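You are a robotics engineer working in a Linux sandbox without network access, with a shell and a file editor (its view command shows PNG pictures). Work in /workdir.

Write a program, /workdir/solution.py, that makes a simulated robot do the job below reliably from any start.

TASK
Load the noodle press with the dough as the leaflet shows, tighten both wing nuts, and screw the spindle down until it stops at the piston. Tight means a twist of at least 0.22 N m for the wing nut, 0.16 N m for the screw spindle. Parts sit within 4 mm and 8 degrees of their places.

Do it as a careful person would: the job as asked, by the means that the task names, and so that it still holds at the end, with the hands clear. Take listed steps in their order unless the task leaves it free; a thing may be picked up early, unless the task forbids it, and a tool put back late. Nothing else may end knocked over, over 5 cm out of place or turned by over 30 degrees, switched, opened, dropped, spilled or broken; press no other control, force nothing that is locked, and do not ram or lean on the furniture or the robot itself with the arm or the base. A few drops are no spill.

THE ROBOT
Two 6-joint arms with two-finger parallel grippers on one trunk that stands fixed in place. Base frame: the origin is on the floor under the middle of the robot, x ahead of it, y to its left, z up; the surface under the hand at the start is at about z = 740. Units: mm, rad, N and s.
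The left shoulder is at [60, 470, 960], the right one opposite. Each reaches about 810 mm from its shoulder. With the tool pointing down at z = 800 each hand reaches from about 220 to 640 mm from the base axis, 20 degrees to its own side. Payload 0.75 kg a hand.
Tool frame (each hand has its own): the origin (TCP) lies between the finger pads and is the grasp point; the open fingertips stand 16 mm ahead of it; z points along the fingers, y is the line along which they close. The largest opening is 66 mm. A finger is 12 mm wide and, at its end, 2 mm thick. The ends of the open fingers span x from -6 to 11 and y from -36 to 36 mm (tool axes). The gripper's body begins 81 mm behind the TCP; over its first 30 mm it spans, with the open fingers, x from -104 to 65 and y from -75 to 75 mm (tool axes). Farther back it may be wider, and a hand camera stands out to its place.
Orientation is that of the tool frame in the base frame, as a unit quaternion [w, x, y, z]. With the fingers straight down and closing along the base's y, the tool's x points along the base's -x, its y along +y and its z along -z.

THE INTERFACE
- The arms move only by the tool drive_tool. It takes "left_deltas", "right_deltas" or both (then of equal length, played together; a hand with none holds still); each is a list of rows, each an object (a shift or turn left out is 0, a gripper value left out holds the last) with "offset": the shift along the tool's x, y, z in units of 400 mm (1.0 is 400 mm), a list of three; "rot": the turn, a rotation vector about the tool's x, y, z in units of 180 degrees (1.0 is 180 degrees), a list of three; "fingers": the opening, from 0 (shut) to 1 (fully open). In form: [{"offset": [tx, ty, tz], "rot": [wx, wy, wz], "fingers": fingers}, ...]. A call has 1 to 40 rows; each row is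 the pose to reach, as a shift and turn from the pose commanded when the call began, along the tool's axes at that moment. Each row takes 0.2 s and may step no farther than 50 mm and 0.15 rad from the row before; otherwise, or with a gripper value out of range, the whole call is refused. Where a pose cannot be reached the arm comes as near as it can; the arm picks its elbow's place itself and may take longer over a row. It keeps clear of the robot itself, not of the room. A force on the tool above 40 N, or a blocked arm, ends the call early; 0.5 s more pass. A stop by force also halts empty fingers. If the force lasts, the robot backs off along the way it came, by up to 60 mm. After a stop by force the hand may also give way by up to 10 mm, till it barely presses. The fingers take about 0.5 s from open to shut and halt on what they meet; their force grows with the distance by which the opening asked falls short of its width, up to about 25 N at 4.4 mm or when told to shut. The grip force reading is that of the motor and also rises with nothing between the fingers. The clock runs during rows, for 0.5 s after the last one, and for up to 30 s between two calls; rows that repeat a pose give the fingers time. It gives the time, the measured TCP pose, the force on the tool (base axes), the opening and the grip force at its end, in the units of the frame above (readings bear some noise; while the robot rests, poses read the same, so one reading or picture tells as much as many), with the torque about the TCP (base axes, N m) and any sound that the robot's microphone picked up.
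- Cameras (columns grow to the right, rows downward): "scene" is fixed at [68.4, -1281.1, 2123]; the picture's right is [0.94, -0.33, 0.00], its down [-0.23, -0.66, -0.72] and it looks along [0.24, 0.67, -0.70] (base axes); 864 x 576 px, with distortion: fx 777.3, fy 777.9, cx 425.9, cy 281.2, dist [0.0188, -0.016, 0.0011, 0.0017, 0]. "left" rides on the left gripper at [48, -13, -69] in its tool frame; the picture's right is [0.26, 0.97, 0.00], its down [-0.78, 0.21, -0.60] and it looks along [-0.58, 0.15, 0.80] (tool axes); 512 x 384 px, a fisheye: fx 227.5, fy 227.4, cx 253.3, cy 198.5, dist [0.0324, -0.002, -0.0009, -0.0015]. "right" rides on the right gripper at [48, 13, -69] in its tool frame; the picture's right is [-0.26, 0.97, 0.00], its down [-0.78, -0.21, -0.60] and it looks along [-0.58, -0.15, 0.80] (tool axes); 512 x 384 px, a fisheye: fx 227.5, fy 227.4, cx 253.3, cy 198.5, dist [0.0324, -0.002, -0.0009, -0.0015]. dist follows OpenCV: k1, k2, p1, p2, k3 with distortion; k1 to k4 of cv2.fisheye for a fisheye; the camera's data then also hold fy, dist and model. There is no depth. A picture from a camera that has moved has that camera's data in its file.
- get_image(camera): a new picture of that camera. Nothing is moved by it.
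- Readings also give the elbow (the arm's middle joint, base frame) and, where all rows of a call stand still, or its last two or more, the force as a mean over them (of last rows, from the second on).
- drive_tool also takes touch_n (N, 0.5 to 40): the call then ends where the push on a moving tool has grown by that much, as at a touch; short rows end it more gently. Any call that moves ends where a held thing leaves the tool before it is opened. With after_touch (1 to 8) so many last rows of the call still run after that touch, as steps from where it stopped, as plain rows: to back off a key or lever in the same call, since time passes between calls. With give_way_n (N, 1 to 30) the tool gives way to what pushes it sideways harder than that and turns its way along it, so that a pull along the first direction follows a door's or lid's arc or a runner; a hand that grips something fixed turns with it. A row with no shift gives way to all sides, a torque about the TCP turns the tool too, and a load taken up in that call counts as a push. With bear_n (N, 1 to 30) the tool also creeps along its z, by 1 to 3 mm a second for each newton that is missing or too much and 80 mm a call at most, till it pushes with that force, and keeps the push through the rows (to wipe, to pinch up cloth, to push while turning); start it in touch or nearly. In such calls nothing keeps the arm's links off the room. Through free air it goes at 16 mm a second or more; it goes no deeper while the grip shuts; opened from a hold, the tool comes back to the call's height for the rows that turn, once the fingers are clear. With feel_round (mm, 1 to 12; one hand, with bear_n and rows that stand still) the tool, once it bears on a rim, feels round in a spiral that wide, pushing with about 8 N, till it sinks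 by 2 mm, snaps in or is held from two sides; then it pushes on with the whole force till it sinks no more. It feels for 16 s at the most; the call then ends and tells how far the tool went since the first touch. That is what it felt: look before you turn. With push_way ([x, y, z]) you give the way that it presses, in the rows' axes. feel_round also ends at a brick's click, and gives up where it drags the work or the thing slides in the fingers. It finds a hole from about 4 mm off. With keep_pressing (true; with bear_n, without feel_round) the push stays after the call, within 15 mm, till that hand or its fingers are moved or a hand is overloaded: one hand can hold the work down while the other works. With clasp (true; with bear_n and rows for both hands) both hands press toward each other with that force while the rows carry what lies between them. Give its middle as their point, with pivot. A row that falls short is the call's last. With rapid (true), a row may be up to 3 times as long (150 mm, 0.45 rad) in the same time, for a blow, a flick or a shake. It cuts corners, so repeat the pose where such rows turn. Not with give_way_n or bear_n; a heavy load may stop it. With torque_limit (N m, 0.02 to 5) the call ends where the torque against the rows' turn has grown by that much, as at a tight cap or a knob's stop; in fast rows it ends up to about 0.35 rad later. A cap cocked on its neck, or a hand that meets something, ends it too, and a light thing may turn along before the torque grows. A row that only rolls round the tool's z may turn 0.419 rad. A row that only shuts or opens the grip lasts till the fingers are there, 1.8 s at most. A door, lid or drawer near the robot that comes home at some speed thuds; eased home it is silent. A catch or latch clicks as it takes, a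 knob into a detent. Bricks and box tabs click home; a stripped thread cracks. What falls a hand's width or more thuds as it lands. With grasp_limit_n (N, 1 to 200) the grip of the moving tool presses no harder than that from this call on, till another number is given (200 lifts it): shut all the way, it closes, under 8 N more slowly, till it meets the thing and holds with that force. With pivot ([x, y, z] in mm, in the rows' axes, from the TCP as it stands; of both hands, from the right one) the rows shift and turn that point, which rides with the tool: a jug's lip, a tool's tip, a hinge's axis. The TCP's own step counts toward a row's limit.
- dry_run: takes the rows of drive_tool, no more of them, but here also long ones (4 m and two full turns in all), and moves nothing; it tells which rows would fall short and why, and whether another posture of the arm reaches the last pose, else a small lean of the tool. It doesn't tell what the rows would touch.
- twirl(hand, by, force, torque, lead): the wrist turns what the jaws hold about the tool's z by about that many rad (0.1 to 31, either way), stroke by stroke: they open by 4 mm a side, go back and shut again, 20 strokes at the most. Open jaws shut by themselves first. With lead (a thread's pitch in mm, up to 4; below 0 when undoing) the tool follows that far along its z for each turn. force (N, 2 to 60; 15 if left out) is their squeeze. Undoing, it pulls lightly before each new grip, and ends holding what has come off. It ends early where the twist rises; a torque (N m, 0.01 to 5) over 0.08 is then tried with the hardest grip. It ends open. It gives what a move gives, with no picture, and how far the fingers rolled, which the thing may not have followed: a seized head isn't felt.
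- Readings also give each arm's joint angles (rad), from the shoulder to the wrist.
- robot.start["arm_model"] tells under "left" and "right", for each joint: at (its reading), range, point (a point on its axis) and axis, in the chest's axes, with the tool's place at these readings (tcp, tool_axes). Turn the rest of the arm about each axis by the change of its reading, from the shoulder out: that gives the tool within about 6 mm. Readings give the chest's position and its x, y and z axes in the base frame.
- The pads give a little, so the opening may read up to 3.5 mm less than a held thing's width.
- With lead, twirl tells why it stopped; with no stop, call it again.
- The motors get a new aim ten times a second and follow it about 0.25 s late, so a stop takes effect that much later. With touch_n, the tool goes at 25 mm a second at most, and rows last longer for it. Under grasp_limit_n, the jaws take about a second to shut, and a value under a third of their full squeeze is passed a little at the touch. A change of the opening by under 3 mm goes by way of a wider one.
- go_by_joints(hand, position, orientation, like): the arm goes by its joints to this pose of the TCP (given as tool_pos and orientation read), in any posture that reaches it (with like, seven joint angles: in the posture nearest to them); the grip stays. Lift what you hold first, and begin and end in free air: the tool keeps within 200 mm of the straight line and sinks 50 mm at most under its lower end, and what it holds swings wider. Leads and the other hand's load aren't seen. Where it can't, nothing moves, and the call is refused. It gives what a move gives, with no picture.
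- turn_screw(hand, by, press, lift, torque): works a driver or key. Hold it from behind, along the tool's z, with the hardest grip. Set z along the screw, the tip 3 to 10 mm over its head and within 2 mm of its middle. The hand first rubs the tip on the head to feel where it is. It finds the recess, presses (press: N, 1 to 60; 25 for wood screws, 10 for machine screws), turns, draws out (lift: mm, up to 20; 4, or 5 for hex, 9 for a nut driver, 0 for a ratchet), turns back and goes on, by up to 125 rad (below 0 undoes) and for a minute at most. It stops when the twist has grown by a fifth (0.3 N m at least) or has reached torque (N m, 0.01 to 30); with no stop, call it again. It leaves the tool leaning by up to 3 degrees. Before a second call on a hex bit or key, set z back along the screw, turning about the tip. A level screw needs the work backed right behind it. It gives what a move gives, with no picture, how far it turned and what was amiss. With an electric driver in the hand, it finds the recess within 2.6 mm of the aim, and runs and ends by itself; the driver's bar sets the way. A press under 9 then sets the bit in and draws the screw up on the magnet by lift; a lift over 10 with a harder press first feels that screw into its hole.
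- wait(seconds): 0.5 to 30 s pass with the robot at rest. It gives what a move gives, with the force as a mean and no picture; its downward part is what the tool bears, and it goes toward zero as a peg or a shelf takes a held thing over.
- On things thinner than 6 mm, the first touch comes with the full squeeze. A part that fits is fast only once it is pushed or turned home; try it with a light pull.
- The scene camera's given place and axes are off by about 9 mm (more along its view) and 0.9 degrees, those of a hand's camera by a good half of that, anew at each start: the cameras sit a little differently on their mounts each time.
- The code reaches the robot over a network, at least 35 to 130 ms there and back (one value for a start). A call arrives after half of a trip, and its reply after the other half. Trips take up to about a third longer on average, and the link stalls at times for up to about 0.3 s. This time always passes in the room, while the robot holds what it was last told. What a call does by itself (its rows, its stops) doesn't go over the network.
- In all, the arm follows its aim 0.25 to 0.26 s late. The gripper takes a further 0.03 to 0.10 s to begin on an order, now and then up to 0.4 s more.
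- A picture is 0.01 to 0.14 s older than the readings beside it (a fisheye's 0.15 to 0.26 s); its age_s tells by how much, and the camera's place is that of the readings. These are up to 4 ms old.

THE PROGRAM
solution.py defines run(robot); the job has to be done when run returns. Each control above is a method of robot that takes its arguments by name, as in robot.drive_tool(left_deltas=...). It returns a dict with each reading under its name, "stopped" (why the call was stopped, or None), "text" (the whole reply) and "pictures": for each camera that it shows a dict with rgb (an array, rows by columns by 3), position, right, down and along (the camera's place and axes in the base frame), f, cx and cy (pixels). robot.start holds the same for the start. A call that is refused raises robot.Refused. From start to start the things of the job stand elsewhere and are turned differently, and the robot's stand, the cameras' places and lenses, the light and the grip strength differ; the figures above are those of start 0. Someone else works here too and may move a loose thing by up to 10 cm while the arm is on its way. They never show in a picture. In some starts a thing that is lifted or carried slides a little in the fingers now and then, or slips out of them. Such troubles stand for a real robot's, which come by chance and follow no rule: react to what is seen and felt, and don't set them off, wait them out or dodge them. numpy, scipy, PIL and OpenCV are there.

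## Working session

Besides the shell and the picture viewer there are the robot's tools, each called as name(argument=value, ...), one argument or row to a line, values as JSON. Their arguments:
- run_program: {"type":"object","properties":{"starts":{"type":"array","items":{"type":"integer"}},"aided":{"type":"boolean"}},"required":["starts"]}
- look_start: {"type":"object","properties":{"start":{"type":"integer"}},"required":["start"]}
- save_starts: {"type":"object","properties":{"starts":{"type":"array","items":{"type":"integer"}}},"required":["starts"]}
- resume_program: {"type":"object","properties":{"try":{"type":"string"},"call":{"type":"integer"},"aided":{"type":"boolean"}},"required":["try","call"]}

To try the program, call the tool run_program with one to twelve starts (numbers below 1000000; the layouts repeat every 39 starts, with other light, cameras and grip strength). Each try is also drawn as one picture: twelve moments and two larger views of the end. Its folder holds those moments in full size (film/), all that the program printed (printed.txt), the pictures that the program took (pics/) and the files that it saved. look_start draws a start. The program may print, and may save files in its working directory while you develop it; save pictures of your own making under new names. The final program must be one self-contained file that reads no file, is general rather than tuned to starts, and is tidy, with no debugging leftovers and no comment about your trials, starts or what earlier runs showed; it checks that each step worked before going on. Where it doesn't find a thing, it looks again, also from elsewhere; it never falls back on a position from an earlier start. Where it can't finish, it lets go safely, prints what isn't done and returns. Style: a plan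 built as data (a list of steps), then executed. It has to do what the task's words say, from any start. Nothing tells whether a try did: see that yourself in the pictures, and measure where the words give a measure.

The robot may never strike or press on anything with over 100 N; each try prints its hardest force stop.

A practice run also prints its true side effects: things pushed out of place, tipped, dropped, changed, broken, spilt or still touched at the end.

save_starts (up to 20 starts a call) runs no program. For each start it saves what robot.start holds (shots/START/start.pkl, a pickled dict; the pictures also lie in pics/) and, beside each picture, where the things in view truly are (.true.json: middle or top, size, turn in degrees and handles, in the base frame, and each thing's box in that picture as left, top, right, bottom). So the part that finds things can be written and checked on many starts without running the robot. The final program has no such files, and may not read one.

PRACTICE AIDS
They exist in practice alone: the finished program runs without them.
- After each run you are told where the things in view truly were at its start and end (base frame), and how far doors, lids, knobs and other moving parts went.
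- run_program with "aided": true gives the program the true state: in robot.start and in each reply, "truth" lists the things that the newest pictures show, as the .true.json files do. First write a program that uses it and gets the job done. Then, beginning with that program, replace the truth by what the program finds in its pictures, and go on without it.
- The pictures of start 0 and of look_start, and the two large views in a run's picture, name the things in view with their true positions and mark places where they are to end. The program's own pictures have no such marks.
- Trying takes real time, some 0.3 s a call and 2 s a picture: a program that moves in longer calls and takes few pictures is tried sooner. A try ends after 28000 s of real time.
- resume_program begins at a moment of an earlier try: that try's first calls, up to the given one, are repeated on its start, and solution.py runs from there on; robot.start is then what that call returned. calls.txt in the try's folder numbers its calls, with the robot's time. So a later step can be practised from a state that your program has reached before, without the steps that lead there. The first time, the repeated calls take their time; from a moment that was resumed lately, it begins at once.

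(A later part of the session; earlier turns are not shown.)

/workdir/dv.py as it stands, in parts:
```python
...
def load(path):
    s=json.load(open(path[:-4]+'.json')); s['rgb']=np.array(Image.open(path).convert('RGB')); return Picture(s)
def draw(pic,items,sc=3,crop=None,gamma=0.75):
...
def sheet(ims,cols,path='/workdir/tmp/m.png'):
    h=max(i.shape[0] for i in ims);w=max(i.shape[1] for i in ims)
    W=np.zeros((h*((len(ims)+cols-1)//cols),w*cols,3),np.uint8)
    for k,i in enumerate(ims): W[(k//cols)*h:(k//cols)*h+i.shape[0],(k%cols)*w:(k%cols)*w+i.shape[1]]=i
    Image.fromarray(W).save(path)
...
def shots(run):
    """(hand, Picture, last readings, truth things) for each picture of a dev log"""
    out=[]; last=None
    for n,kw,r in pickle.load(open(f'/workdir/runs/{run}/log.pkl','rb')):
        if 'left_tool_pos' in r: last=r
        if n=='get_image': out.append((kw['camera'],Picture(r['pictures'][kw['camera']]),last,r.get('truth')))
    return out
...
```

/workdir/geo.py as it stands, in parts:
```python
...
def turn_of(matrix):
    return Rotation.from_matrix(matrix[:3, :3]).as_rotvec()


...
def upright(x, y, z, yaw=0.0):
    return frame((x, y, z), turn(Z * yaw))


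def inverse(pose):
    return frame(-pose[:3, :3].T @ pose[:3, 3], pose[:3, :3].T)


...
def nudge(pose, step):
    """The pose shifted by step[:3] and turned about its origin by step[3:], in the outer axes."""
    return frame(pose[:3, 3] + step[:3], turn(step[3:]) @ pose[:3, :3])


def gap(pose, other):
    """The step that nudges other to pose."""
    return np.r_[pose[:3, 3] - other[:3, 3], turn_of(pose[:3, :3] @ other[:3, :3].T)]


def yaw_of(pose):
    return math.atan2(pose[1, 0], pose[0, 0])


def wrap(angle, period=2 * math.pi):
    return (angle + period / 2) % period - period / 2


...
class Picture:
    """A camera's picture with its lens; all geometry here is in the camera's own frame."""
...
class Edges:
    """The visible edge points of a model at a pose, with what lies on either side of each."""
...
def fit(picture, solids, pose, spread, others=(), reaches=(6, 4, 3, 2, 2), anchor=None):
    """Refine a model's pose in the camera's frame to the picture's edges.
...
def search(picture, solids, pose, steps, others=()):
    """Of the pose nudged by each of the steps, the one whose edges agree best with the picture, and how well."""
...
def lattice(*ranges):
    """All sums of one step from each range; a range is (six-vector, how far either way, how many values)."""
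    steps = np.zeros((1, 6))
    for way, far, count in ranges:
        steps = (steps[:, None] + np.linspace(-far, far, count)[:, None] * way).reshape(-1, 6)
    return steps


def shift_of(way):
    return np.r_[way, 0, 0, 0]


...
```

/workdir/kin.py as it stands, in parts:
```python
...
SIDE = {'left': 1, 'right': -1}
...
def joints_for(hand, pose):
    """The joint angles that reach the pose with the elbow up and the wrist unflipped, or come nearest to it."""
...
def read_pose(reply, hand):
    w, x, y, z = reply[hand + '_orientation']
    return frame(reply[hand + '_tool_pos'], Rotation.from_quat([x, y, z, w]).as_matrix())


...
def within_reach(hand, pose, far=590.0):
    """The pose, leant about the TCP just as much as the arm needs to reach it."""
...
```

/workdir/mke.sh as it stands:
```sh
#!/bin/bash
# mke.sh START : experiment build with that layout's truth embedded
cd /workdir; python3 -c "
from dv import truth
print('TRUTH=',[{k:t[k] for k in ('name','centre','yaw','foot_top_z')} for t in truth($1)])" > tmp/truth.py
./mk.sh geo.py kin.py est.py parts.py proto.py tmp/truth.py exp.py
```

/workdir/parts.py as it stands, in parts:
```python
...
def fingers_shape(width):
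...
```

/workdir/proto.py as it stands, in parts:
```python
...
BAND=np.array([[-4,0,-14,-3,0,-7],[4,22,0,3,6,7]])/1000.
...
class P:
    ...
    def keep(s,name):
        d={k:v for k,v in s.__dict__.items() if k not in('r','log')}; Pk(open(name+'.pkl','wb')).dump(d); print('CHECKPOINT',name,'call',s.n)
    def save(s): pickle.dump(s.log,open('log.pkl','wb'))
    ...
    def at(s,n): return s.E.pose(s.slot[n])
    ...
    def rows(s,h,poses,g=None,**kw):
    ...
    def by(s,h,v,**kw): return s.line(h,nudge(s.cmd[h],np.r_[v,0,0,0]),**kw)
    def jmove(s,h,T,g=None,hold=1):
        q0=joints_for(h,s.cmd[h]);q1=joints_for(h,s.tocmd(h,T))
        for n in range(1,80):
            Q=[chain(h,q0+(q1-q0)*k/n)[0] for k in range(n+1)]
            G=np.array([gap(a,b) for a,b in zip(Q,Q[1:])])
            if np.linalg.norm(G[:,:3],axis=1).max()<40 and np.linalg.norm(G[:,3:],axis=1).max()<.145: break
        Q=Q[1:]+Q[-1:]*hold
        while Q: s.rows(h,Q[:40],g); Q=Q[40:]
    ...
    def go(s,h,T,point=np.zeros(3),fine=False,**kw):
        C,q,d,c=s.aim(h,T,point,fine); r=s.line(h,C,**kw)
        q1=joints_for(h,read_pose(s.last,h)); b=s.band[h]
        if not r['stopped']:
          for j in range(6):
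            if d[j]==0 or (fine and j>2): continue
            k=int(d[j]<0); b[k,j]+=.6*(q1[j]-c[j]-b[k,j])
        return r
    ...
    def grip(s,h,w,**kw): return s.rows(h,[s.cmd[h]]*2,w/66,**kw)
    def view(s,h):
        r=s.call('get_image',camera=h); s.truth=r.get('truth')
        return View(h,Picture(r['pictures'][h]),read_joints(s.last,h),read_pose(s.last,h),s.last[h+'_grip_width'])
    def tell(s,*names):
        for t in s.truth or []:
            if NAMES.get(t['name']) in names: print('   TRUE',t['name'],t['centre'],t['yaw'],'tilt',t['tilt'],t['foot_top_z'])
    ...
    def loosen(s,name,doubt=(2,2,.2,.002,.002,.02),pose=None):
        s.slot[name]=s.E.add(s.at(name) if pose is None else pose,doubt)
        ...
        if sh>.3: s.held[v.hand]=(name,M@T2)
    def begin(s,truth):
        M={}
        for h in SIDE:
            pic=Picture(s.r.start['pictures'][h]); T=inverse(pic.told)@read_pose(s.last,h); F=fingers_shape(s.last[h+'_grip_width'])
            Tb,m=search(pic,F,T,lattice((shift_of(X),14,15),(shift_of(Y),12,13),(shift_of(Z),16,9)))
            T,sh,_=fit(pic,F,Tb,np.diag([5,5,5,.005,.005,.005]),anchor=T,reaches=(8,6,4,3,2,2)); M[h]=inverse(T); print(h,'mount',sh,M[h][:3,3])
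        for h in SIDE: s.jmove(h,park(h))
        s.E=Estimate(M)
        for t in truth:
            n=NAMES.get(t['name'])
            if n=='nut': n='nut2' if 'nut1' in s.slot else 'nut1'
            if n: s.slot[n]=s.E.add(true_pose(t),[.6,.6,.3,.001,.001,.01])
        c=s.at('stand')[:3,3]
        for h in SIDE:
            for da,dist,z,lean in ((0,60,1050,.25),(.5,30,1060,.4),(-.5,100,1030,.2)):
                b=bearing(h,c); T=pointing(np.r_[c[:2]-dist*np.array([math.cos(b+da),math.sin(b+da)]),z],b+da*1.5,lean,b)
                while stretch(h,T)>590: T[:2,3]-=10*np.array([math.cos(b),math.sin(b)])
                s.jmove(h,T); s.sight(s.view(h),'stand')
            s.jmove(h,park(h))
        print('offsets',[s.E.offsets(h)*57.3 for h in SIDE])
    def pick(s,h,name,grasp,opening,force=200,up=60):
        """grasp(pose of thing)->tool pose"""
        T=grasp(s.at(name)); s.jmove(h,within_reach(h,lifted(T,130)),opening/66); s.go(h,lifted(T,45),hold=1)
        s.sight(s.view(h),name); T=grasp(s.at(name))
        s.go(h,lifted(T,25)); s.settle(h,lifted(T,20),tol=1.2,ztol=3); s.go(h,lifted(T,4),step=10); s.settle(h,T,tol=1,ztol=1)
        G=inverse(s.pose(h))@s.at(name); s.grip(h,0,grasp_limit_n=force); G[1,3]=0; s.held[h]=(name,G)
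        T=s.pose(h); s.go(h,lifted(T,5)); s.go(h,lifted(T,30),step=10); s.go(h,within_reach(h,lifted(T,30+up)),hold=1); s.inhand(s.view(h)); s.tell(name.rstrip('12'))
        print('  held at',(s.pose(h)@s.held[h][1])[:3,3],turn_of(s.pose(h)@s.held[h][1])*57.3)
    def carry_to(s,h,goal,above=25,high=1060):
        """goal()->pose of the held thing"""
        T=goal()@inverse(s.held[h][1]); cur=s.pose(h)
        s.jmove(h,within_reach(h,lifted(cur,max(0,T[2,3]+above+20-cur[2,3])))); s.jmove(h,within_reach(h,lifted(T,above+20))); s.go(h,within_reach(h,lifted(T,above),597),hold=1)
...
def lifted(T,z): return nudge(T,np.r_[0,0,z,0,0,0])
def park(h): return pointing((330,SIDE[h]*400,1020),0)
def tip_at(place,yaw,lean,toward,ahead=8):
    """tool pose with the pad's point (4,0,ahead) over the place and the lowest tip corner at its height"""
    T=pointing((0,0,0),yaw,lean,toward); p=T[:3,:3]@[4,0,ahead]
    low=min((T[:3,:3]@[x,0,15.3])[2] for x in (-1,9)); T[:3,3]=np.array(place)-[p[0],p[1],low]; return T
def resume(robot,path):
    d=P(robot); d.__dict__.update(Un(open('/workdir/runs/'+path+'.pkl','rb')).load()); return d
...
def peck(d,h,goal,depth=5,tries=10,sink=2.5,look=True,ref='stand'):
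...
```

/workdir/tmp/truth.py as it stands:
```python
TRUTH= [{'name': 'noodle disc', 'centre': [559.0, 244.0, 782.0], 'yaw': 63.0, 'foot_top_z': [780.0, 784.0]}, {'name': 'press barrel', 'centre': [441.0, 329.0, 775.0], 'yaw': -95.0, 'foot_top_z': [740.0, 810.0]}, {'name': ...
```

```bash
cd /workdir; head -50 runs/018_start4/printed.txt | cut -c1-220
```

```text
left mount 0.6833639622629721 [ 49.21 -20.67 -66.06]
right mount 0.28435178958578766 [ 44.97   3.83 -77.58]
  sight stand 0.76 [-5.73 -6.6  -3.91  1.24 -0.75 -0.56] -> [420.11 -30.13 740.02] -0.0
  sight stand 0.76 [-1.17 -0.95  0.31  0.07 -0.07 -0.2 ] -> [420.1  -30.11 740.02] -0.1
  sight stand 0.76 [ 0.25 -1.3  -0.53  0.21 -0.11  0.04] -> [420.12 -30.12 740.02] -0.3
  sight stand 0.75 [ 14.14   6.36 -28.05   0.53   2.49   3.35] -> [419.85 -30.5  740.02] -0.1
  sight stand 0.79 [-7.51 -0.51  1.61 -0.27 -0.18 -0.04] -> [419.79 -30.47 740.04] -0.6
  sight stand 0.76 [-2.46 -3.7  -4.52  0.06 -0.33 -0.18] -> [419.77 -30.49 740.05] -0.7
offsets [array([ 0.35, -0.28,  0.2 , -1.06, -0.57, -0.31]), array([ 2.56,  3.  , -0.26, -5.5 , -1.85,  3.  ])]
CHECKPOINT cal call 16
left stretch 408.9769096831764 room 11.054283370819148 [0.78 0.46 1.86 1.91 0.3  1.01]
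  #17 l t=33.4 at [396.53  81.59 971.81] lag [-0.05  3.06  2.81 -0.32 -0.39 -0.09] F [-2.1, 2.6, 0.8] T [0.04, -0.02, -0.16] w 35.7 gf 0.1  
  #18 l t=34.9 at [403.9   65.76 910.02] lag [ 1.1   2.79  2.76 -0.38  0.04  0.5 ] F [-2.5, 2.8, 2.4] T [0.0, 0.04, -0.01] w 35.7 gf 0.0  
  sight stand 0.78 [-8.83  1.95 -1.72  0.05 -1.21 -0.99] -> [419.63 -30.47 740.12] 0.1
  #20 l t=36.6 at [413.37  43.48 890.77] lag [ 0.57  4.05  2.29 -0.33  0.08  0.58] F [-2.9, 3.6, 2.3] T [-0.06, 0.03, -0.07] w 35.7 gf 0.1  
  settle 10.3/-6.1/0.2 1.2/-0.5/0.2
right stretch 367.5361539601346 room 10.674296263193877 [0.67 0.36 2.04 1.95 0.41 0.88]
  #22 r t=41.9 at [ 399.45 -141.31  973.79] lag [ 3.72 -1.92  4.73 -0.28 -1.23  0.03] F [1.6, -0.2, 2.2] T [-0.04, -0.06, 0.11] w 36.1 gf 0.0  
  #23 r t=43.3 at [ 402.01 -129.29  904.51] lag [ 3.91 -2.7   2.35  0.19 -0.58 -0.32] F [0.6, -1.0, 2.0] T [0.01, 0.04, 0.02] w 36.1 gf 0.0  
  sight stand 0.15 [ 2.06  6.57  1.04 -0.5   0.15  0.05] -> [419.63 -30.47 740.12] 0.1
  #25 r t=45.0 at [ 410.07 -104.98  888.63] lag [-0.26 -4.36 -0.83 -0.59  0.04 -0.2 ] F [-3.1, -2.8, 1.3] T [0.05, 0.03, 0.02] w 36.1 gf 0.1  
  settle 11.6/-4.0/0.8 1.3/0.9/0.6 1.4/-1.1/0.6 0.7/-0.5/0.5
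  #29 l t=48.8 at [418.74  31.3  885.92] lag [ 1.77  0.7   2.95 -0.4   0.04  0.23] F [-2.3, 4.3, 2.3] T [0.01, -0.01, -0.14] w 13.5 gf 29.6  
  #29 r t=48.8 at [412.42 -91.97 884.53] lag [-2.28 -0.38 -0.11 -0.46 -0.08  0.54] F [-3.9, -2.4, 1.5] T [0.02, -0.02, 0.09] w 11.8 gf 29.7  
   TRUE press stand [445.0, -30.0, 844.0] -90.0 tilt 0 [740.0, 948.0]
CHECKPOINT posts call 30
  #31 l t=50.4 at [418.26  31.7  886.02] lag [ 1.17  1.   -6.95  0.13  0.8   0.38] F [4.5, -5.6, -5.3] T [-0.11, -0.03, 0.04] w 13.5 gf 30.2  
  #31 r t=50.4 at [412.56 -91.24 884.91] lag [-2.68  0.62 -9.91 -0.94  0.72  0.55] F [0.1, 2.9, -4.2] T [0.1, 0.04, 0.04] w 11.6 gf 30.1  
   TRUE press stand [445.0, -29.0, 844.0] -89.0 tilt 0 [740.0, 948.0]
  #33 l t=51.9 at [413.99  31.65 886.22] lag [ -3.23   0.8  -16.75   0.88   1.41  -0.05] F [6.5, -6.1, -10.6] T [-0.11, 0.08, 0.01] w 13.5 gf 29.9  
  #33 r t=51.9 at [409.87 -91.09 885.79] lag [ -6.08   1.22 -19.41  -1.74   1.54   0.83] F [2.1, 4.8, -9.3] T [0.15, 0.01, 0.07] w 11.5 gf 30.5  
   TRUE press stand [441.0, -29.0, 844.0] -89.0 tilt 0 [740.0, 948.0]
  #35 l t=53.4 at [409.62  31.51 886.62] lag [ -7.73   0.5  -26.35   1.78   2.17  -0.61] F [4.9, -7.9, -13.5] T [0.02, 0.03, 0.08] w 13.5 gf 30.0  
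  #35 r t=53.4 at [406.31 -91.28 886.36] lag [-10.38   1.52 -29.31  -2.64   2.29   1.41] F [1.9, 5.8, -14.4] T [0.11, 0.03, 0.02] w 11.5 gf 30.2  
   TRUE press stand [437.0, -29.0, 844.0] -89.0 tilt 0 [740.0, 948.0]
  #37 l t=55.0 at [407.55  32.12 893.33] lag [ -9.93   1.   -29.65   2.1    2.39  -0.69] F [4.2, -5.3, -13.0] T [0.0, 0.06, 0.07] w 13.5 gf 29.7  
  #37 r t=55.0 at [405.11 -90.45 892.72] lag [-12.48   2.42 -33.21  -2.9    2.73   1.43] F [0.3, 4.0, -13.8] T [0.16, 0.0, 0.04] w 11.6 gf 30.2  
   TRUE press stand [435.0, -28.0, 850.0] -89.0 tilt 1 [745.0, 956.0]
  #39 l t=57.5 at [402.07 -33.38 908.83] lag [ -5.13   5.5  -14.85   1.38   1.34  -0.23] F [-3.5, 3.2, -5.0] T [0.02, 0.12, 0.03] w 13.5 gf 30.5  
  #39 r t=57.5 at [ 401.23 -156.68  905.81] lag [ -7.48   5.92 -21.11  -1.74   2.     1.18] F [6.3, 6.8, -12.6] T [0.02, 0.05, -0.15] w 11.6 gf 30.1  
   TRUE press stand [430.0, -93.0, 864.0] -89.0 tilt 3 [755.0, 973.0]
  #42 l t=59.6 at [404.4  -36.67 895.51] lag [-2.53  2.4  -8.15  0.81  0.42 -0.27] F [0.1, -1.1, -5.8] T [0.04, -0.01, -0.05] w 13.5 gf 29.7  
  #42 r t=59.6 at [ 401.87 -159.18  897.98] lag [-5.38  2.92 -8.71 -1.48  0.37  1.04] F [-0.3, 3.2, -5.6] T [-0.07, 0.01, -0.05] w 11.6 gf 29.7  
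   TRUE press stand [433.0, -98.0, 854.0] -89.0 tilt 1 [748.0, 960.0]
  #44 l t=61.5 at [408.05 -38.38 885.99] lag [ 1.37  0.9   2.35 -0.05 -0.37  0.21] F [-2.7, 5.7, 4.5] T [0.09, -0.06, 0.02] w 13.5 gf 30.0  
  #44 r t=61.5 at [ 404.67 -161.11  886.57] lag [-0.68  0.32  0.29 -0.45 -0.48  0.4 ] F [-2.7, -2.1, 1.7] T [-0.17, 0.04, 0.07] w 11.6 gf 30.3  
   TRUE press stand [436.0, -99.0, 844.0] -89.0 tilt 0 [740.0, 948.0]
  #46 l t=63.5 at [408.73 -38.89 886.99] lag [ 2.07  0.4   3.35 -0.27 -0.53  0.17] F [-0.2, 0.3, -0.1] T [0.0, -0.03, 0.02] w 35.7 gf 0.0  
  #46 r t=63.5 at [ 405.63 -161.03  887.41] lag [ 0.32  0.22  1.19 -0.15 -0.34  0.02] F [-0.6, -0.7, 1.6] T [0.05, 0.04, 0.07] w 36.5 gf 0.1  
  #47 l t=65.3 at [387.07  -5.14 906.58] lag [-2.1  -3.13 -5.46  0.42  0.19 -0.02] F [3.1, -5.5, -3.8] T [0.01, -0.05, 0.01] w 35.7 gf 0.0  
```

View /workdir/runs/018_start4/film.png

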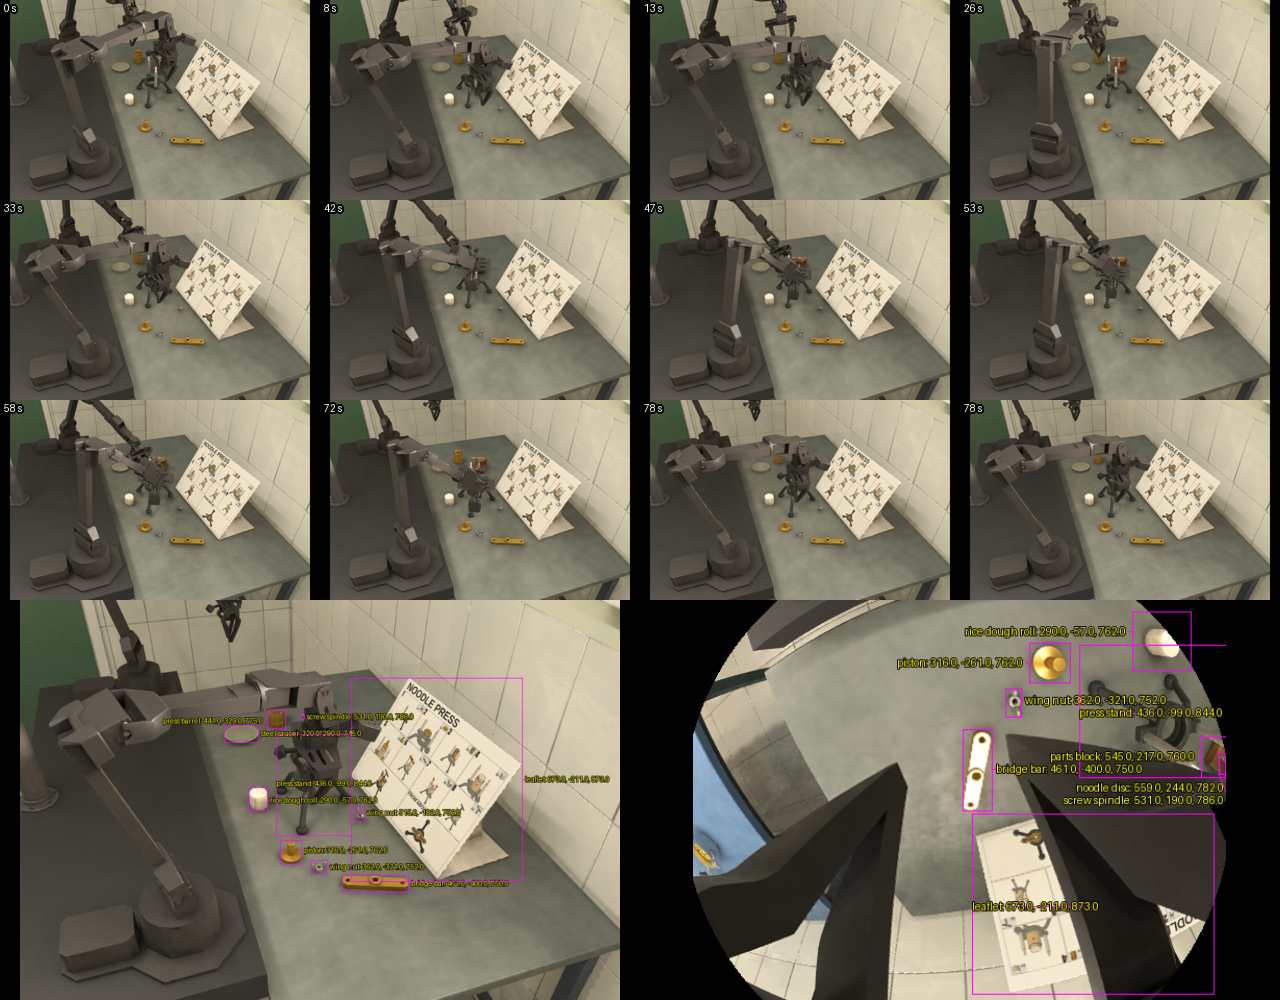

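```bash
cd /workdir; cat > tmp/mnt.py <<'E'
import sys; sys.path.insert(0,'/workdir')
from dv import *
from parts import *
import time
ims=[]
L=pickle.load(open('runs/018_start4/log.pkl','rb'))
S=shots('018_start4')
st=L[0][2]
P=[('right',Picture(st['pictures']['right']),st)]+[(h,p,l) for h,p,l,t in S if h=='right']
for h,pic,last in P:
    T=inverse(P[0][1].told)@read_pose(st,h); F=fingers_shape(last[h+'_grip_width'])
    Tb,m=search(pic,F,T,lattice((shift_of(X),14,15),(shift_of(Y),12,13),(shift_of(Z),16,9)))
    T2,sh,_=fit(pic,F,Tb,np.diag([5,5,5,.005,.005,.005]),anchor=T,reaches=(8,6,4,3,2,2)); print(last[h+'_grip_width'],round(m,2),round(sh,2),inverse(T2)[:3,3],turn_of(T2@inverse(T))*57.3)
    ims.append(draw(pic,[(Edges(pic,F,T2).pixels,(255,0,0))],sc=1))
sheet(ims[:6],3)
E
python3 tmp/mnt.py
```

```text
65.7 0.29 0.28 [ 44.97   3.83 -77.58] [ 0.07 -0.01 -0.1 ]
65.7 0.31 0.46 [ 39.95   6.61 -65.67] [-0.02 -0.17  0.47]
65.7 0.29 0.25 [ 50.6   26.61 -83.62] [-0.04  0.06 -0.08]
65.7 0.3 0.35 [ 40.96   6.23 -67.97] [-0.02 -0.02  0.29]
36.1 0.28 0.4 [ 39.1    9.04 -61.71] [ 0.14 -0.17  0.15]
36.5 0.27 0.24 [ 43.26   8.3  -77.65] [ 0.01 -0.03 -0.03]
36.5 0.26 0.44 [ 38.83   9.09 -61.09] [ 0.11 -0.11  0.15]
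```

View /workdir/tmp/m.png

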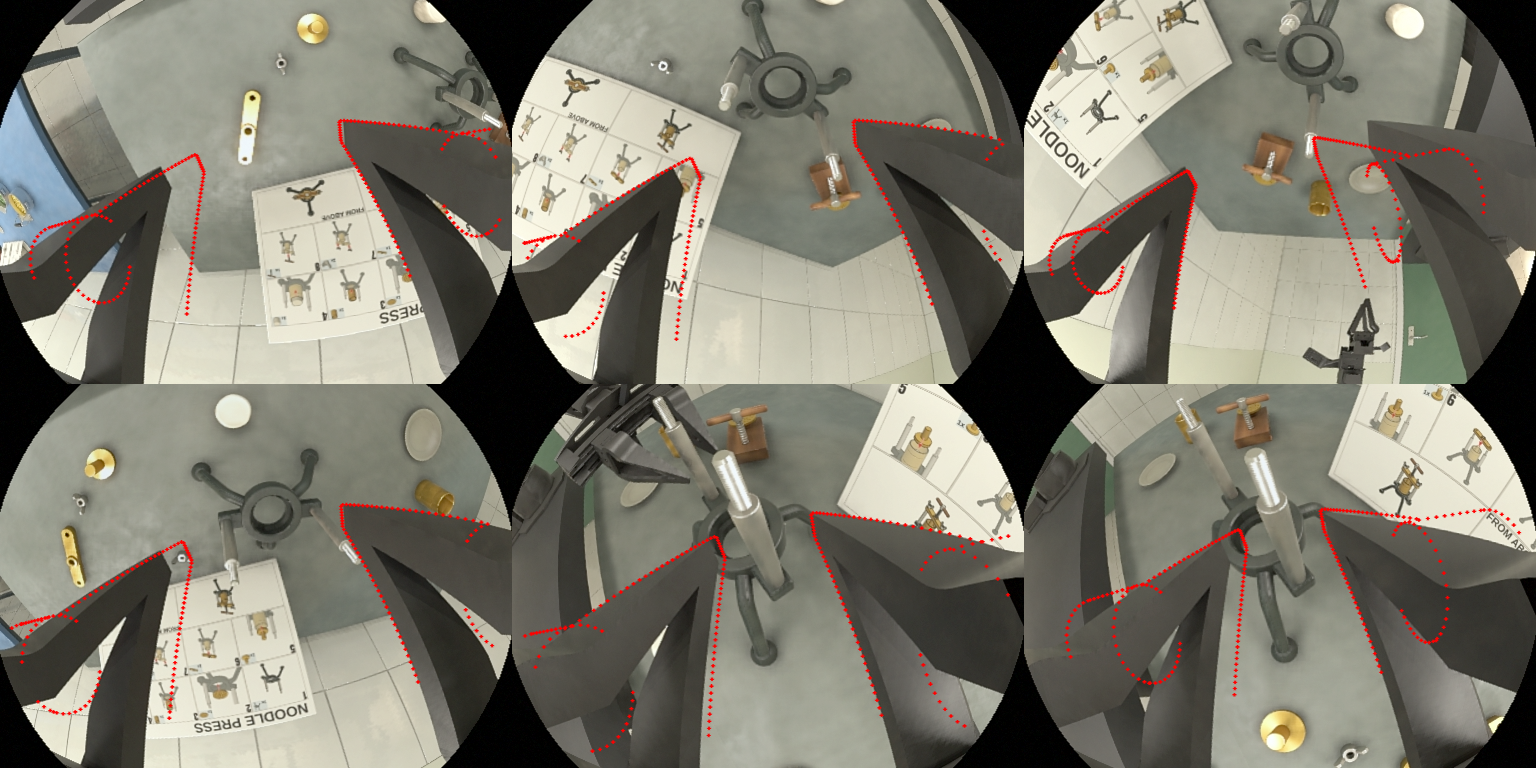

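```bash
cd /workdir; cat > tmp/mnt2.py <<'E'
import sys; sys.path.insert(0,'/workdir')
from dv import *
from parts import *
import time
def find_mount(picture, told, width):
    fingers, found = fingers_shape(width), []
    grid = lattice((shift_of(X), 18, 25), (shift_of(Y), 18, 25), (shift_of(Z), 2.5, 3))
    for depth in np.linspace(-28, 28, 9):
        found.append(search(picture, fingers, nudge(told, shift_of(Z * depth)), grid))
    found.sort(key=lambda f: -f[1])
    fits = [fit(picture, fingers, pose, np.diag([5, 5, 5, .005, .005, .005]), anchor=told, reaches=(8, 6, 4, 3, 2, 2)) for pose, _ in found[:3]]
    pose, share, _ = max(fits, key=lambda f: f[1])
    return inverse(pose), share
if __name__=='__main__':
  A=[]
  for s in range(39):
    st=pickle.load(open(f'shots/{s}/start.pkl','rb')); o=''
    for h in SIDE:
        t=time.time(); pic=Picture(st['pictures'][h]); T=inverse(pic.told)@read_pose(st,h)
        M,sh=find_mount(pic,T,st[h+'_grip_width']); g=gap(M,inverse(T))*[1,1,1,57,57,57]; A.append(g)
        o+=f'{sh:.2f} {g.round(1)} {time.time()-t:.1f}s   '
    print(s,o)
  print(np.std(A,0),np.mean(A,0))
E
python3 tmp/mnt2.py
```

```text
0 0.68 [-1.7 -0.4  8.7 -0.1 -0.  -0. ] 1.0s   0.60 [-0.4  0.5 -0.6  0.2  0.1 -0.5] 1.0s   
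1 0.70 [-6.9 -2.2  5.3 -0.1 -0.3 -0.1] 1.0s   0.65 [-5.8  3.2  3.5  0.1 -0.1 -0.2] 1.0s   
2 0.67 [ 3.5 -1.4 -9.   0.1  0.2 -0.1] 0.9s   0.70 [-2.1 -0.3  7.6  0.2  0.1 -0.1] 0.9s   
3 0.69 [ 1.3  0.9 -1.3 -0.1  0.1  0.1] 0.8s   0.73 [-4.7  0.1  4.9  0.2 -0.2 -0.1] 0.9s   
4 0.68 [ 1.7 -8.8  4.6 -0.4  0.   0.3] 0.8s   0.87 [-10.8  -3.4  15.4  -0.    0.    0.1] 0.8s   
5 0.64 [ 1.1  2.4 -2.5 -0.2 -0.1  0.2] 0.8s   0.66 [ 3.4  1.  -1.2  0.1 -0.  -0.1] 0.8s   
6 0.77 [-1.4  4.4 15.5 -0.1 -0.1 -0. ] 1.0s   0.69 [-0.5 -1.9  2.   0.1 -0.  -0.1] 0.9s   
7 0.69 [ 1.7  0.5 -0.1 -0.1  0.   0. ] 0.9s   0.66 [-1.5  2.  -2.1  0.1  0.1  0.2] 0.9s   
8 0.72 [-5.7 -2.7  3.7  0.1  0.2 -0.1] 0.9s   0.70 [ 3.  -3.6 -5.3  0.1 -0.2 -0.1] 0.9s   
9 0.67 [ 1.8  4.9 -1.6 -0.3 -0.2  0.2] 0.9s   0.62 [ 1.2 -0.3  5.2  0.2 -0.  -0.2] 1.0s   
10 0.69 [ 2.1 -0.6 -7.4 -0.1 -0.2 -0.1] 1.0s   0.66 [ 2.2  2.1  1.3 -0.3  0.   0.3] 1.0s   
11 0.68 [ 3.5  1.   7.5 -0.3  0.   0.1] 0.9s   0.70 [ 0.7 -5.9  2.1 -0.2  0.1  0.2] 0.9s   
12 0.74 [ 1.2  0.7  0.5 -0.2  0.2  0.2] 0.8s   0.75 [-3.5 -4.4  7.5  0.  -0.   0.1] 1.0s   
13 0.64 [ 2.4  1.2  7.4  0.2  0.  -0.2] 1.0s   0.70 [ 8.5  0.5 -5.2 -0.   0.   0.1] 1.0s   
14 0.83 [-10.2  -0.1  10.5  -0.3  -0.    0.1] 0.9s   0.63 [-0.9 -0.4  7.6  0.2 -0.  -0.3] 1.0s   
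15 0.78 [-11.7   2.8   2.9  -0.1  -0.    0.1] 1.0s   0.66 [-0.6  0.2 -3.  -0.2  0.   0.3] 1.1s   
16 0.73 [-4.1  5.2  9.3 -0.  -0.1 -0. ] 1.0s   0.72 [-6.3  3.   5.7  0.1 -0.1 -0.2] 1.0s   
17 0.74 [ 1.7  5.4  6.6 -0.  -0.1 -0.1] 1.0s   0.69 [-5.8  1.   2.4 -0.1 -0.1  0.3] 0.9s   
18 0.80 [-11.7   4.9   6.6   0.2   0.1  -0.2] 0.9s   0.65 [ 2.7 -4.4 -7.6 -0.  -0.   0.1] 0.9s   
19 0.80 [-8.7 -1.3  7.7 -0.4 -0.2  0.3] 0.9s   0.68 [ 0.8 -8.2 -1.2  0.1 -0.1 -0. ] 1.0s   
20 0.74 [-5.6 -4.6  4.3  0.1 -0.1 -0.1] 1.0s   0.61 [-1.6 -0.3 -6.2  0.  -0.2 -0. ] 1.0s   
21 0.75 [-8.1  6.2  6.2  0.1 -0.1 -0.1] 1.0s   0.68 [ 8.5 -0.2 -7.3 -0.3  0.1  0.3] 1.0s   
22 0.69 [ 1.5 -2.4  3.1 -0.2 -0.   0.1] 0.9s   0.69 [ 1.2 -1.4 -0.3 -0.3 -0.   0.3] 0.9s   
23 0.79 [-7.4  3.4 14.1 -0.1  0.   0.2] 0.9s   0.62 [ 3.6 -2.4 -5.   0.1 -0.  -0. ] 0.9s   
24 0.71 [-0.2  3.5 -1.   0.   0.  -0. ] 0.9s   0.65 [ 3.7  2.1 -9.   0.2  0.1 -0.2] 0.9s   
25 0.67 [ 3.  -4.1 -6.  -0.1  0.3  0.1] 0.9s   0.65 [  1.3   1.3 -12.2   0.1  -0.1  -0.2] 0.9s   
26 0.77 [-3.7  1.4  3.3 -0.  -0.  -0.2] 0.8s   0.67 [-4.1  3.9  1.   0.  -0.2 -0.1] 0.8s   
27 0.66 [-3.  -1.6 -3.4  0.   0.  -0.1] 0.9s   0.71 [ 4.1  2.4 -5.8  0.  -0.1 -0. ] 0.8s   
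28 0.72 [ 1.1  1.1  1.4  0.   0.  -0.2] 0.9s   0.69 [-1.5  2.2 -1.1 -0.   0.   0.1] 0.9s   
29 0.70 [-1.7 -3.4 -4.9 -0.2 -0.1  0.1] 0.9s   0.68 [ 4.4 -3.6 -8.5 -0.  -0.2  0. ] 0.9s   
30 0.63 [ 8.1  0.6  1.5  0.1 -0.  -0.1] 0.9s   0.78 [-7.5 -3.8  7.5  0.1 -0.1 -0.1] 0.9s   
31 0.70 [ 1.7  2.7  0.8  0.1 -0.1 -0. ] 1.0s   0.69 [-1.1  0.1  5.6  0.2 -0.1 -0.1] 0.9s   
32 0.72 [ 1.4  2.8 -0.1  0.   0.1 -0.1] 1.1s   0.69 [-0.5 -0.7  1.6  0.   0.2 -0.1] 1.1s   
33 0.68 [-3.6  2.5 -2.3 -0.2 -0.2  0.1] 1.1s   0.66 [-0.8  1.   0.4 -0.2 -0.1  0. ] 1.0s   
34 0.72 [ 6.3  0.4 -9.8 -0.3  0.1  0.3] 1.0s   0.59 [ 4.8 -1.   4.3 -0.2  0.   0.2] 0.9s   
35 0.75 [-1.8  5.7  4.8 -0.1  0.1 -0.1] 1.1s   0.71 [-1.2  7.4  2.1 -0.1 -0.   0.1] 0.9s   
36 0.68 [ 1.5 -0.9  0.7 -0.2  0.2  0.3] 0.9s   0.66 [ 11.7   0.5 -15.8  -0.    0.    0. ] 0.8s   
37 0.64 [-1.2 -2.6 -0.9 -0.1 -0.2  0.1] 0.9s   0.82 [-11.3  -6.7   9.6  -0.   -0.    0.1] 0.9s   
38 0.72 [ 4.6 -2.7 -6.4 -0.2 -0.1 -0. ] 0.9s   0.70 [ 2.6  4.5  0.8 -0.1  0.2  0.1] 0.9s   
[4.8  3.23 6.18 0.15 0.12 0.17] [-0.66  0.14  1.04 -0.04 -0.02  0.01]
```

```bash
cd /workdir; python3 - <<'E'
s=open('proto.py').read()
a=s.index("            pic=Picture(s.r.start['pictures'][h])"); b=s.index("        for h in SIDE: s.jmove(h,park(h))")
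s=s[:a]+"""            st=first or s.r.start; pic=Picture(st['pictures'][h]); M[h],sh=find_mount(pic,inverse(pic.told)@read_pose(st,h),st[h+'_grip_width']); print(h,'mount',sh,M[h][:3,3])
"""+s[b:]
s=s.replace("def begin(s,truth):","def begin(s,truth,first=None):")
m=open('tmp/mnt2.py').read(); s+=m[m.index('def find_mount'):m.index("if __name__")]
open('proto.py','w').write(s)
E
cat > exp.py <<'E'
def run(robot):
    d=resume(robot,'018_start4/moved'); d.slot={}; del d.E
    try:
        for t in TRUTH:
            if t['name']=='press stand': t['centre']=[436,-99,844]; t['yaw']=-89
        d.loud=False; d.begin(TRUTH,pickle.load(open('/workdir/runs/018_start4/log.pkl','rb'))[0][2]); d.keep('cal')
        h='right'
        d.pick(h,'bar',lambda O:tip_at(O[:3,3]+Z*2,wrap(yaw_of(O)-R(45),math.pi)+R(45),0,0,11),44); G=d.held[h][1]; d.keep('bar_held'); print(d.last[h+'_grip_width'])
        a=max((R(90),R(-90)),key=lambda a:-abs(joints_for(h,d.at('stand')@upright(0,0,208,a)@inverse(G))[5]))
        goal=lambda: d.at('stand')@upright(0,0,208,a)
        d.carry_to(h,goal,30); d.go(h,lifted(goal()@inverse(G),20),step=15,hold=1); d.keep('bar_over')
        peck(d,h,goal,depth=8,sink=5); d.view(h); d.tell('bar','stand'); d.loud=True
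        d.by(h,-Z*22,step=5); print((d.pose(h)@d.held[h][1])[:3,3]); d.view(h); d.tell('bar','stand')
        d.grip(h,36); d.view(h); d.tell('bar','stand'); d.held.pop(h); d.loosen('bar',pose=d.at('stand')@upright(0,0,181,a)); d.band[h]=BAND.copy(); d.loud=False
        T=d.pose(h); d.go(h,lifted(T,30),step=10); d.jmove(h,within_reach(h,lifted(T,90))); d.view(h); d.keep('bar_on')
    finally: d.save()
E
./mke.sh 4
```

```text
(no output)
```

resume_program(
  try="018_start4",
  call=55,
  aided=true,
)

```text
start 4: the program ran to its end; ended at 141 s after 47 calls; force stops 0; side effects: none; picture: runs/019_start4/film.png
truly, at the start (base frame, mm): noodle disc middle [559.0, 244.0, 782.0], turned 63.0 degrees; press barrel middle [441.0, 329.0, 775.0], turned -95.0 degrees; rice dough roll middle [290.0, -57.0, 762.0], turned 172.0 degrees; piston middle [316.0, -261.0, 762.0], turned 74.0 degrees; bridge bar middle [461.0, -400.0, 750.0], turned 159.0 degrees; wing nut middle [515.0, -182.0, 752.0], turned -90.0 degrees; wing nut middle [362.0, -321.0, 752.0], turned 179.0 degrees; screw spindle middle [531.0, 190.0, 786.0], turned -27.0 degrees; press stand middle [444.0, -30.0, 844.0], turned -90.0 degrees; steel saucer middle [320.0, 290.0, 745.0], turned 90.0 degrees; parts block middle [545.0, 217.0, 760.0], turned -117.0 degrees; leaflet middle [673.0, -211.0, 873.0], turned -85.0 degrees
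truly, at the end (base frame, mm): noodle disc middle [559.0, 244.0, 782.0], turned 63.0 degrees; press barrel middle [441.0, 329.0, 775.0], turned -95.0 degrees; rice dough roll middle [290.0, -57.0, 762.0], turned 172.0 degrees; piston middle [316.0, -261.0, 762.0], turned 74.0 degrees; bridge bar middle [412.0, -100.0, 931.0], turned -88.0 degrees; wing nut middle [515.0, -182.0, 752.0], turned -90.0 degrees; wing nut middle [362.0, -321.0, 752.0], turned 179.0 degrees; screw spindle middle [531.0, 190.0, 786.0], turned -27.0 degrees; press stand middle [436.0, -99.0, 844.0], turned -89.0 degrees; steel saucer middle [320.0, 290.0, 745.0], turned 90.0 degrees; leaflet middle [673.0, -211.0, 873.0], turned -85.0 degrees; parts block middle [545.0, 217.0, 760.0], turned -117.0 degrees
left mount 0.6833646916728544 [ 49.21 -20.67 -66.06]
right mount 0.867306465438526 [ 36.3    9.78 -54.36]
  sight stand 0.75 [-7.15 -7.52 -2.63  1.16 -0.72 -0.76] -> [412.06 -99.5  740.01] 1.0
  sight stand 0.77 [-0.66 -0.1   0.16  0.18  0.07 -0.1 ] -> [412.1  -99.57 740.02] 1.0
  sight stand 0.76 [-0.47 -2.56 -1.05  0.38 -0.14 -0.06] -> [412.11 -99.57 740.03] 1.0
  sight stand 0.78 [22.22 -3.13 -5.81  0.54  2.38  3.5 ] -> [412.02 -99.71 740.01] 1.1
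  sight stand 0.75 [ 0.11 -0.39  0.31 -0.1  -0.06 -0.05] -> [412.   -99.74 740.  ] 1.1
  sight stand 0.78 [ 0.37 -1.68 -0.5   0.49  0.09  0.04] -> [411.99 -99.74 740.  ] 1.1
offsets [array([ 0.43, -0.37,  0.3 , -1.28, -0.58,  0.28]), array([ 1.77,  0.83, -0.78, -4.52,  0.41,  1.33])]
CHECKPOINT cal call 71
  sight bar 0.69 [ 0.84 -0.04  2.03  0.18 -0.26  0.26] -> [ 461.28 -400.01  739.82] 158.8
  settle 1.2/-5.1/0.3 1.1/0.7/0.3
  settle 1.6/-5.1/0.4 1.0/-0.6/0.2
  inhand bar 0.67 [ 0.68 -0.22  1.01 -0.51 -0.24 -0.16]
   TRUE bridge bar [459.0, -398.0, 840.0] 157.0 tilt 2 [829.0, 852.0]
  held at [ 459.27 -398.18  829.26] [  0.39  -2.4  157.29]
CHECKPOINT bar_held call 83
24.3
CHECKPOINT bar_over call 87
   rehearse [ 0.14  0.02 -5.8  -0.47  0.39  0.17]
  inhand bar 0.75 [ 0.29  0.03 -0.27 -0.02  0.16  0.12]
  sight stand 0.82 [ 0.42 -0.78 -0.12  0.06  0.03 -0.1 ] -> [ 411.57 -100.07  740.11] 1.3
   rehearse [-0.79 -0.15 -6.16 -0.58  0.56  0.04]
  inhand bar 0.71 [-0.64 -0.13 -0.23  0.06  0.48  0.06]
  sight stand 0.79 [ 0.06 -0.11  0.41 -0.02  0.01 -0.2 ] -> [ 411.56 -100.07  740.11] 1.3
   rehearse [-0.86  0.06 -5.21 -0.57  0.03 -0.  ]
   peck [0 0] [-0.4   0.99  1.25 -0.17  0.14  0.03] z -6.7 [7.6, 7.9, -3.1]
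   TRUE bridge bar [412.0, -100.0, 951.0] -88.0 tilt 1 [940.0, 962.0]
   TRUE press stand [436.0, -99.0, 844.0] -89.0 tilt 0 [740.0, 948.0]
  #96 r t=136.9 at [409.79 -94.45 941.48] lag [  0.49   0.82 -10.55  -1.59   0.54   0.02] F [5.8, 7.6, 0.5] T [-0.34, 0.04, -0.09] w 24.3 gf 30.0  
[410.52 -99.27 923.01]
   TRUE bridge bar [412.0, -101.0, 932.0] -88.0 tilt 1 [921.0, 943.0]
   TRUE press stand [436.0, -99.0, 844.0] -89.0 tilt 0 [740.0, 948.0]
  #98 r t=138.0 at [410.57 -93.62 941.67] lag [  1.29   1.62 -10.35  -1.11   0.38   0.01] F [6.0, 6.9, 0.2] T [-0.06, 0.03, -0.08] w 36.2 gf 0.0  
   TRUE bridge bar [412.0, -100.0, 931.0] -88.0 tilt 0 [921.0, 941.0]
   TRUE press stand [436.0, -99.0, 844.0] -89.0 tilt 0 [740.0, 948.0]
CHECKPOINT bar_on call 102
```

```bash
cd /workdir; cat > exp.py <<'E'
def run(robot):
    d=resume(robot,'019_start4/bar_on')
    try:
        h='right'; d.loud=False; n='nut2' if d.at('nut2')[0,3]<400 else 'nut1'
        d.pick(h,n,lambda O:tip_at(O[:3,3]+Z*6,wrap(yaw_of(O)+R(90)-R(45),math.pi)+R(45),0,0,11),54); G=d.held[h][1]; d.keep('nut_held'); print(d.last[h+'_grip_width'])
        a=min((R(k) for k in range(-180,180,10)),key=lambda a:abs(joints_for(h,d.at('stand')@upright(0,-58,208,a)@inverse(G))[5]))
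        goal=lambda: d.at('stand')@upright(0,-58,208,a)
        d.carry_to(h,goal,30); d.go(h,lifted(goal()@inverse(G),20),step=15,hold=1); d.keep('nut_over')
        peck(d,h,goal,depth=6,sink=1.5,tries=1); d.view(h); d.tell('nut','stand'); d.loud=True; d.keep('nut_on')
        for k in range(3):
            d.by(h,-Z*2); print((d.pose(h)@d.held[h][1])[:3,3]); d.view(h); d.tell('nut')
        for k in range(4):
            d.rows(h,[d.cmd[h]@upright(0,0,0,.2*j) for j in (1,2,3)]); print((d.pose(h)@d.held[h][1])[:3,3]); d.view(h); d.tell('nut','stand')
        d.keep('nut_turned')
        d.grip(h,50); d.view(h); d.tell('nut','stand'); print(d.truth)
    finally: d.save()
E
./mke.sh 4
```

```text
(no output)
```

resume_program(
  try="019_start4",
  call=102,
  aided=true,
)

```text
start 4: the program ran to its end; ended at 180 s after 41 calls; force stops 0; side effects: none; picture: runs/020_start4/film.png
truly, at the start (base frame, mm): noodle disc middle [559.0, 244.0, 782.0], turned 63.0 degrees; press barrel middle [441.0, 329.0, 775.0], turned -95.0 degrees; rice dough roll middle [290.0, -57.0, 762.0], turned 172.0 degrees; piston middle [316.0, -261.0, 762.0], turned 74.0 degrees; bridge bar middle [461.0, -400.0, 750.0], turned 159.0 degrees; wing nut middle [515.0, -182.0, 752.0], turned -90.0 degrees; wing nut middle [362.0, -321.0, 752.0], turned 179.0 degrees; screw spindle middle [531.0, 190.0, 786.0], turned -27.0 degrees; press stand middle [444.0, -30.0, 844.0], turned -90.0 degrees; steel saucer middle [320.0, 290.0, 745.0], turned 90.0 degrees; parts block middle [545.0, 217.0, 760.0], turned -117.0 degrees; leaflet middle [673.0, -211.0, 873.0], turned -85.0 degrees
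truly, at the end (base frame, mm): noodle disc middle [559.0, 244.0, 782.0], turned 63.0 degrees; press barrel middle [441.0, 329.0, 775.0], turned -95.0 degrees; rice dough roll middle [290.0, -57.0, 762.0], turned 172.0 degrees; piston middle [316.0, -261.0, 762.0], turned 74.0 degrees; bridge bar middle [412.0, -100.0, 931.0], turned -88.0 degrees; wing nut middle [515.0, -182.0, 752.0], turned -90.0 degrees; wing nut middle [413.0, -158.0, 954.0], turned -3.0 degrees; screw spindle middle [531.0, 190.0, 786.0], turned -27.0 degrees; press stand middle [436.0, -99.0, 844.0], turned -89.0 degrees; leaflet middle [673.0, -211.0, 873.0], turned -85.0 degrees; steel saucer middle [320.0, 290.0, 745.0], turned 90.0 degrees; parts block middle [545.0, 217.0, 760.0], turned -117.0 degrees
 -99.0, 844.0] -89.0 tilt 0 [740.0, 948.0]
  #140 r t=178.1 at [ 412.89 -157.94  965.43] lag [ 2.97 -4.13  9.3  -0.25 -0.73  0.19] F [-5.4, -6.6, 8.2] T [0.08, -0.03, 0.14] w 36.8 gf 30.0  
[ 411.52 -159.93  941.68]
   TRUE wing nut [515.0, -182.0, 752.0] -90.0 tilt 0 [740.0, 764.0]
   TRUE wing nut [413.0, -157.0, 956.0] -3.0 tilt 5 [942.0, 969.0]
   TRUE press stand [436.0, -99.0, 844.0] -89.0 tilt 0 [740.0, 948.0]
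CHECKPOINT nut_turned call 141
  #142 r t=179.4 at [ 414.37 -154.42  958.2 ] lag [ 4.57 -0.63  2.2  -0.02 -0.82  0.02] F [1.0, -0.1, 2.2] T [-0.05, 0.02, 0.04] w 49.7 gf 0.1  
   TRUE wing nut [515.0, -182.0, 752.0] -90.0 tilt 0 [740.0, 764.0]
   TRUE wing nut [413.0, -158.0, 954.0] -3.0 tilt 0 [942.0, 966.0]
   TRUE press stand [436.0, -99.0, 844.0] -89.0 tilt 0 [740.0, 948.0]
[{'name': 'noodle disc', 'centre': [559.0, 244.0, 782.0], 'size': [53.0, 53.0, 4.0], 'yaw': 63.0, 'tilt': 0, 'foot_top_z': [780.0, 784.0]}, {'name': 'press barrel', 'centre': [441.0, 329.0, 775.0], 'size': [54.0, 54.0, 70.0], 'yaw': -95.0, 'tilt': 0, 'foot_top_z': [740.0, 810.0]}, {'name': 'rice dough roll', 'centre': [290.0, -57.0, 762.0], 'size': [44.0, 44.0, 45.0], 'yaw': 172.0, 'tilt': 0, 'foot_top_z': [740.0, 785.0]}, {'name': 'piston', 'centre': [316.0, -261.0, 762.0], 'size': [48.0, 48.0, 45.0], 'yaw': 74.0, 'tilt': 0, 'foot_top_z': [740.0, 785.0]}, {'name': 'bridge bar', 'centre': [412.0, -100.0, 931.0], 'size': [142.0, 26.0, 20.0], 'yaw': -88.0, 'tilt': 0, 'foot_top_z': [921.0, 941.0]}, {'name': 'wing nut', 'centre': [515.0, -182.0, 752.0], 'size': [38.0, 18.0, 24.0], 'yaw': -90.0, 'tilt': 0, 'foot_top_z': [740.0, 764.0]}, {'name': 'wing nut', 'centre': [413.0, -158.0, 954.0], 'size': [38.0, 18.0, 24.0], 'yaw': -3.0, 'tilt': 0, 'foot_top_z': [942.0, 966.0]}, {'name': 'screw spindle', 'centre': [531.0, 190.0, 786.0], 'size': [100.0, 19.0, 91.0], 'yaw': -27.0, 'tilt': 0, 'foot_top_z': [740.0, 831.0]}, {'name': 'press stand', 'centre': [436.0, -99.0, 844.0], 'size': [198.0, 175.0, 208.0], 'yaw': -89.0, 'tilt': 0, 'foot_top_z': [740.0, 948.0]}, {'name': 'leaflet', 'centre': [673.0, -211.0, 873.0], 'size': [420.0, 193.0, 265.0], 'yaw': -85.0, 'tilt': 0, 'foot_top_z': [740.0, 1005.0]}, {'name':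 'steel saucer', 'centre': [320.0, 290.0, 745.0], 'size': [104.0, 101.0, 10.0], 'yaw': 90.0, 'tilt': 0, 'foot_top_z': [740.0, 750.0]}, {'name': 'parts block', 'centre': [545.0, 217.0, 760.0], 'size': [120.0, 70.0, 40.0], 'yaw': -117.0, 'tilt': 0, 'foot_top_z': [740.0, 780.0]}]
```

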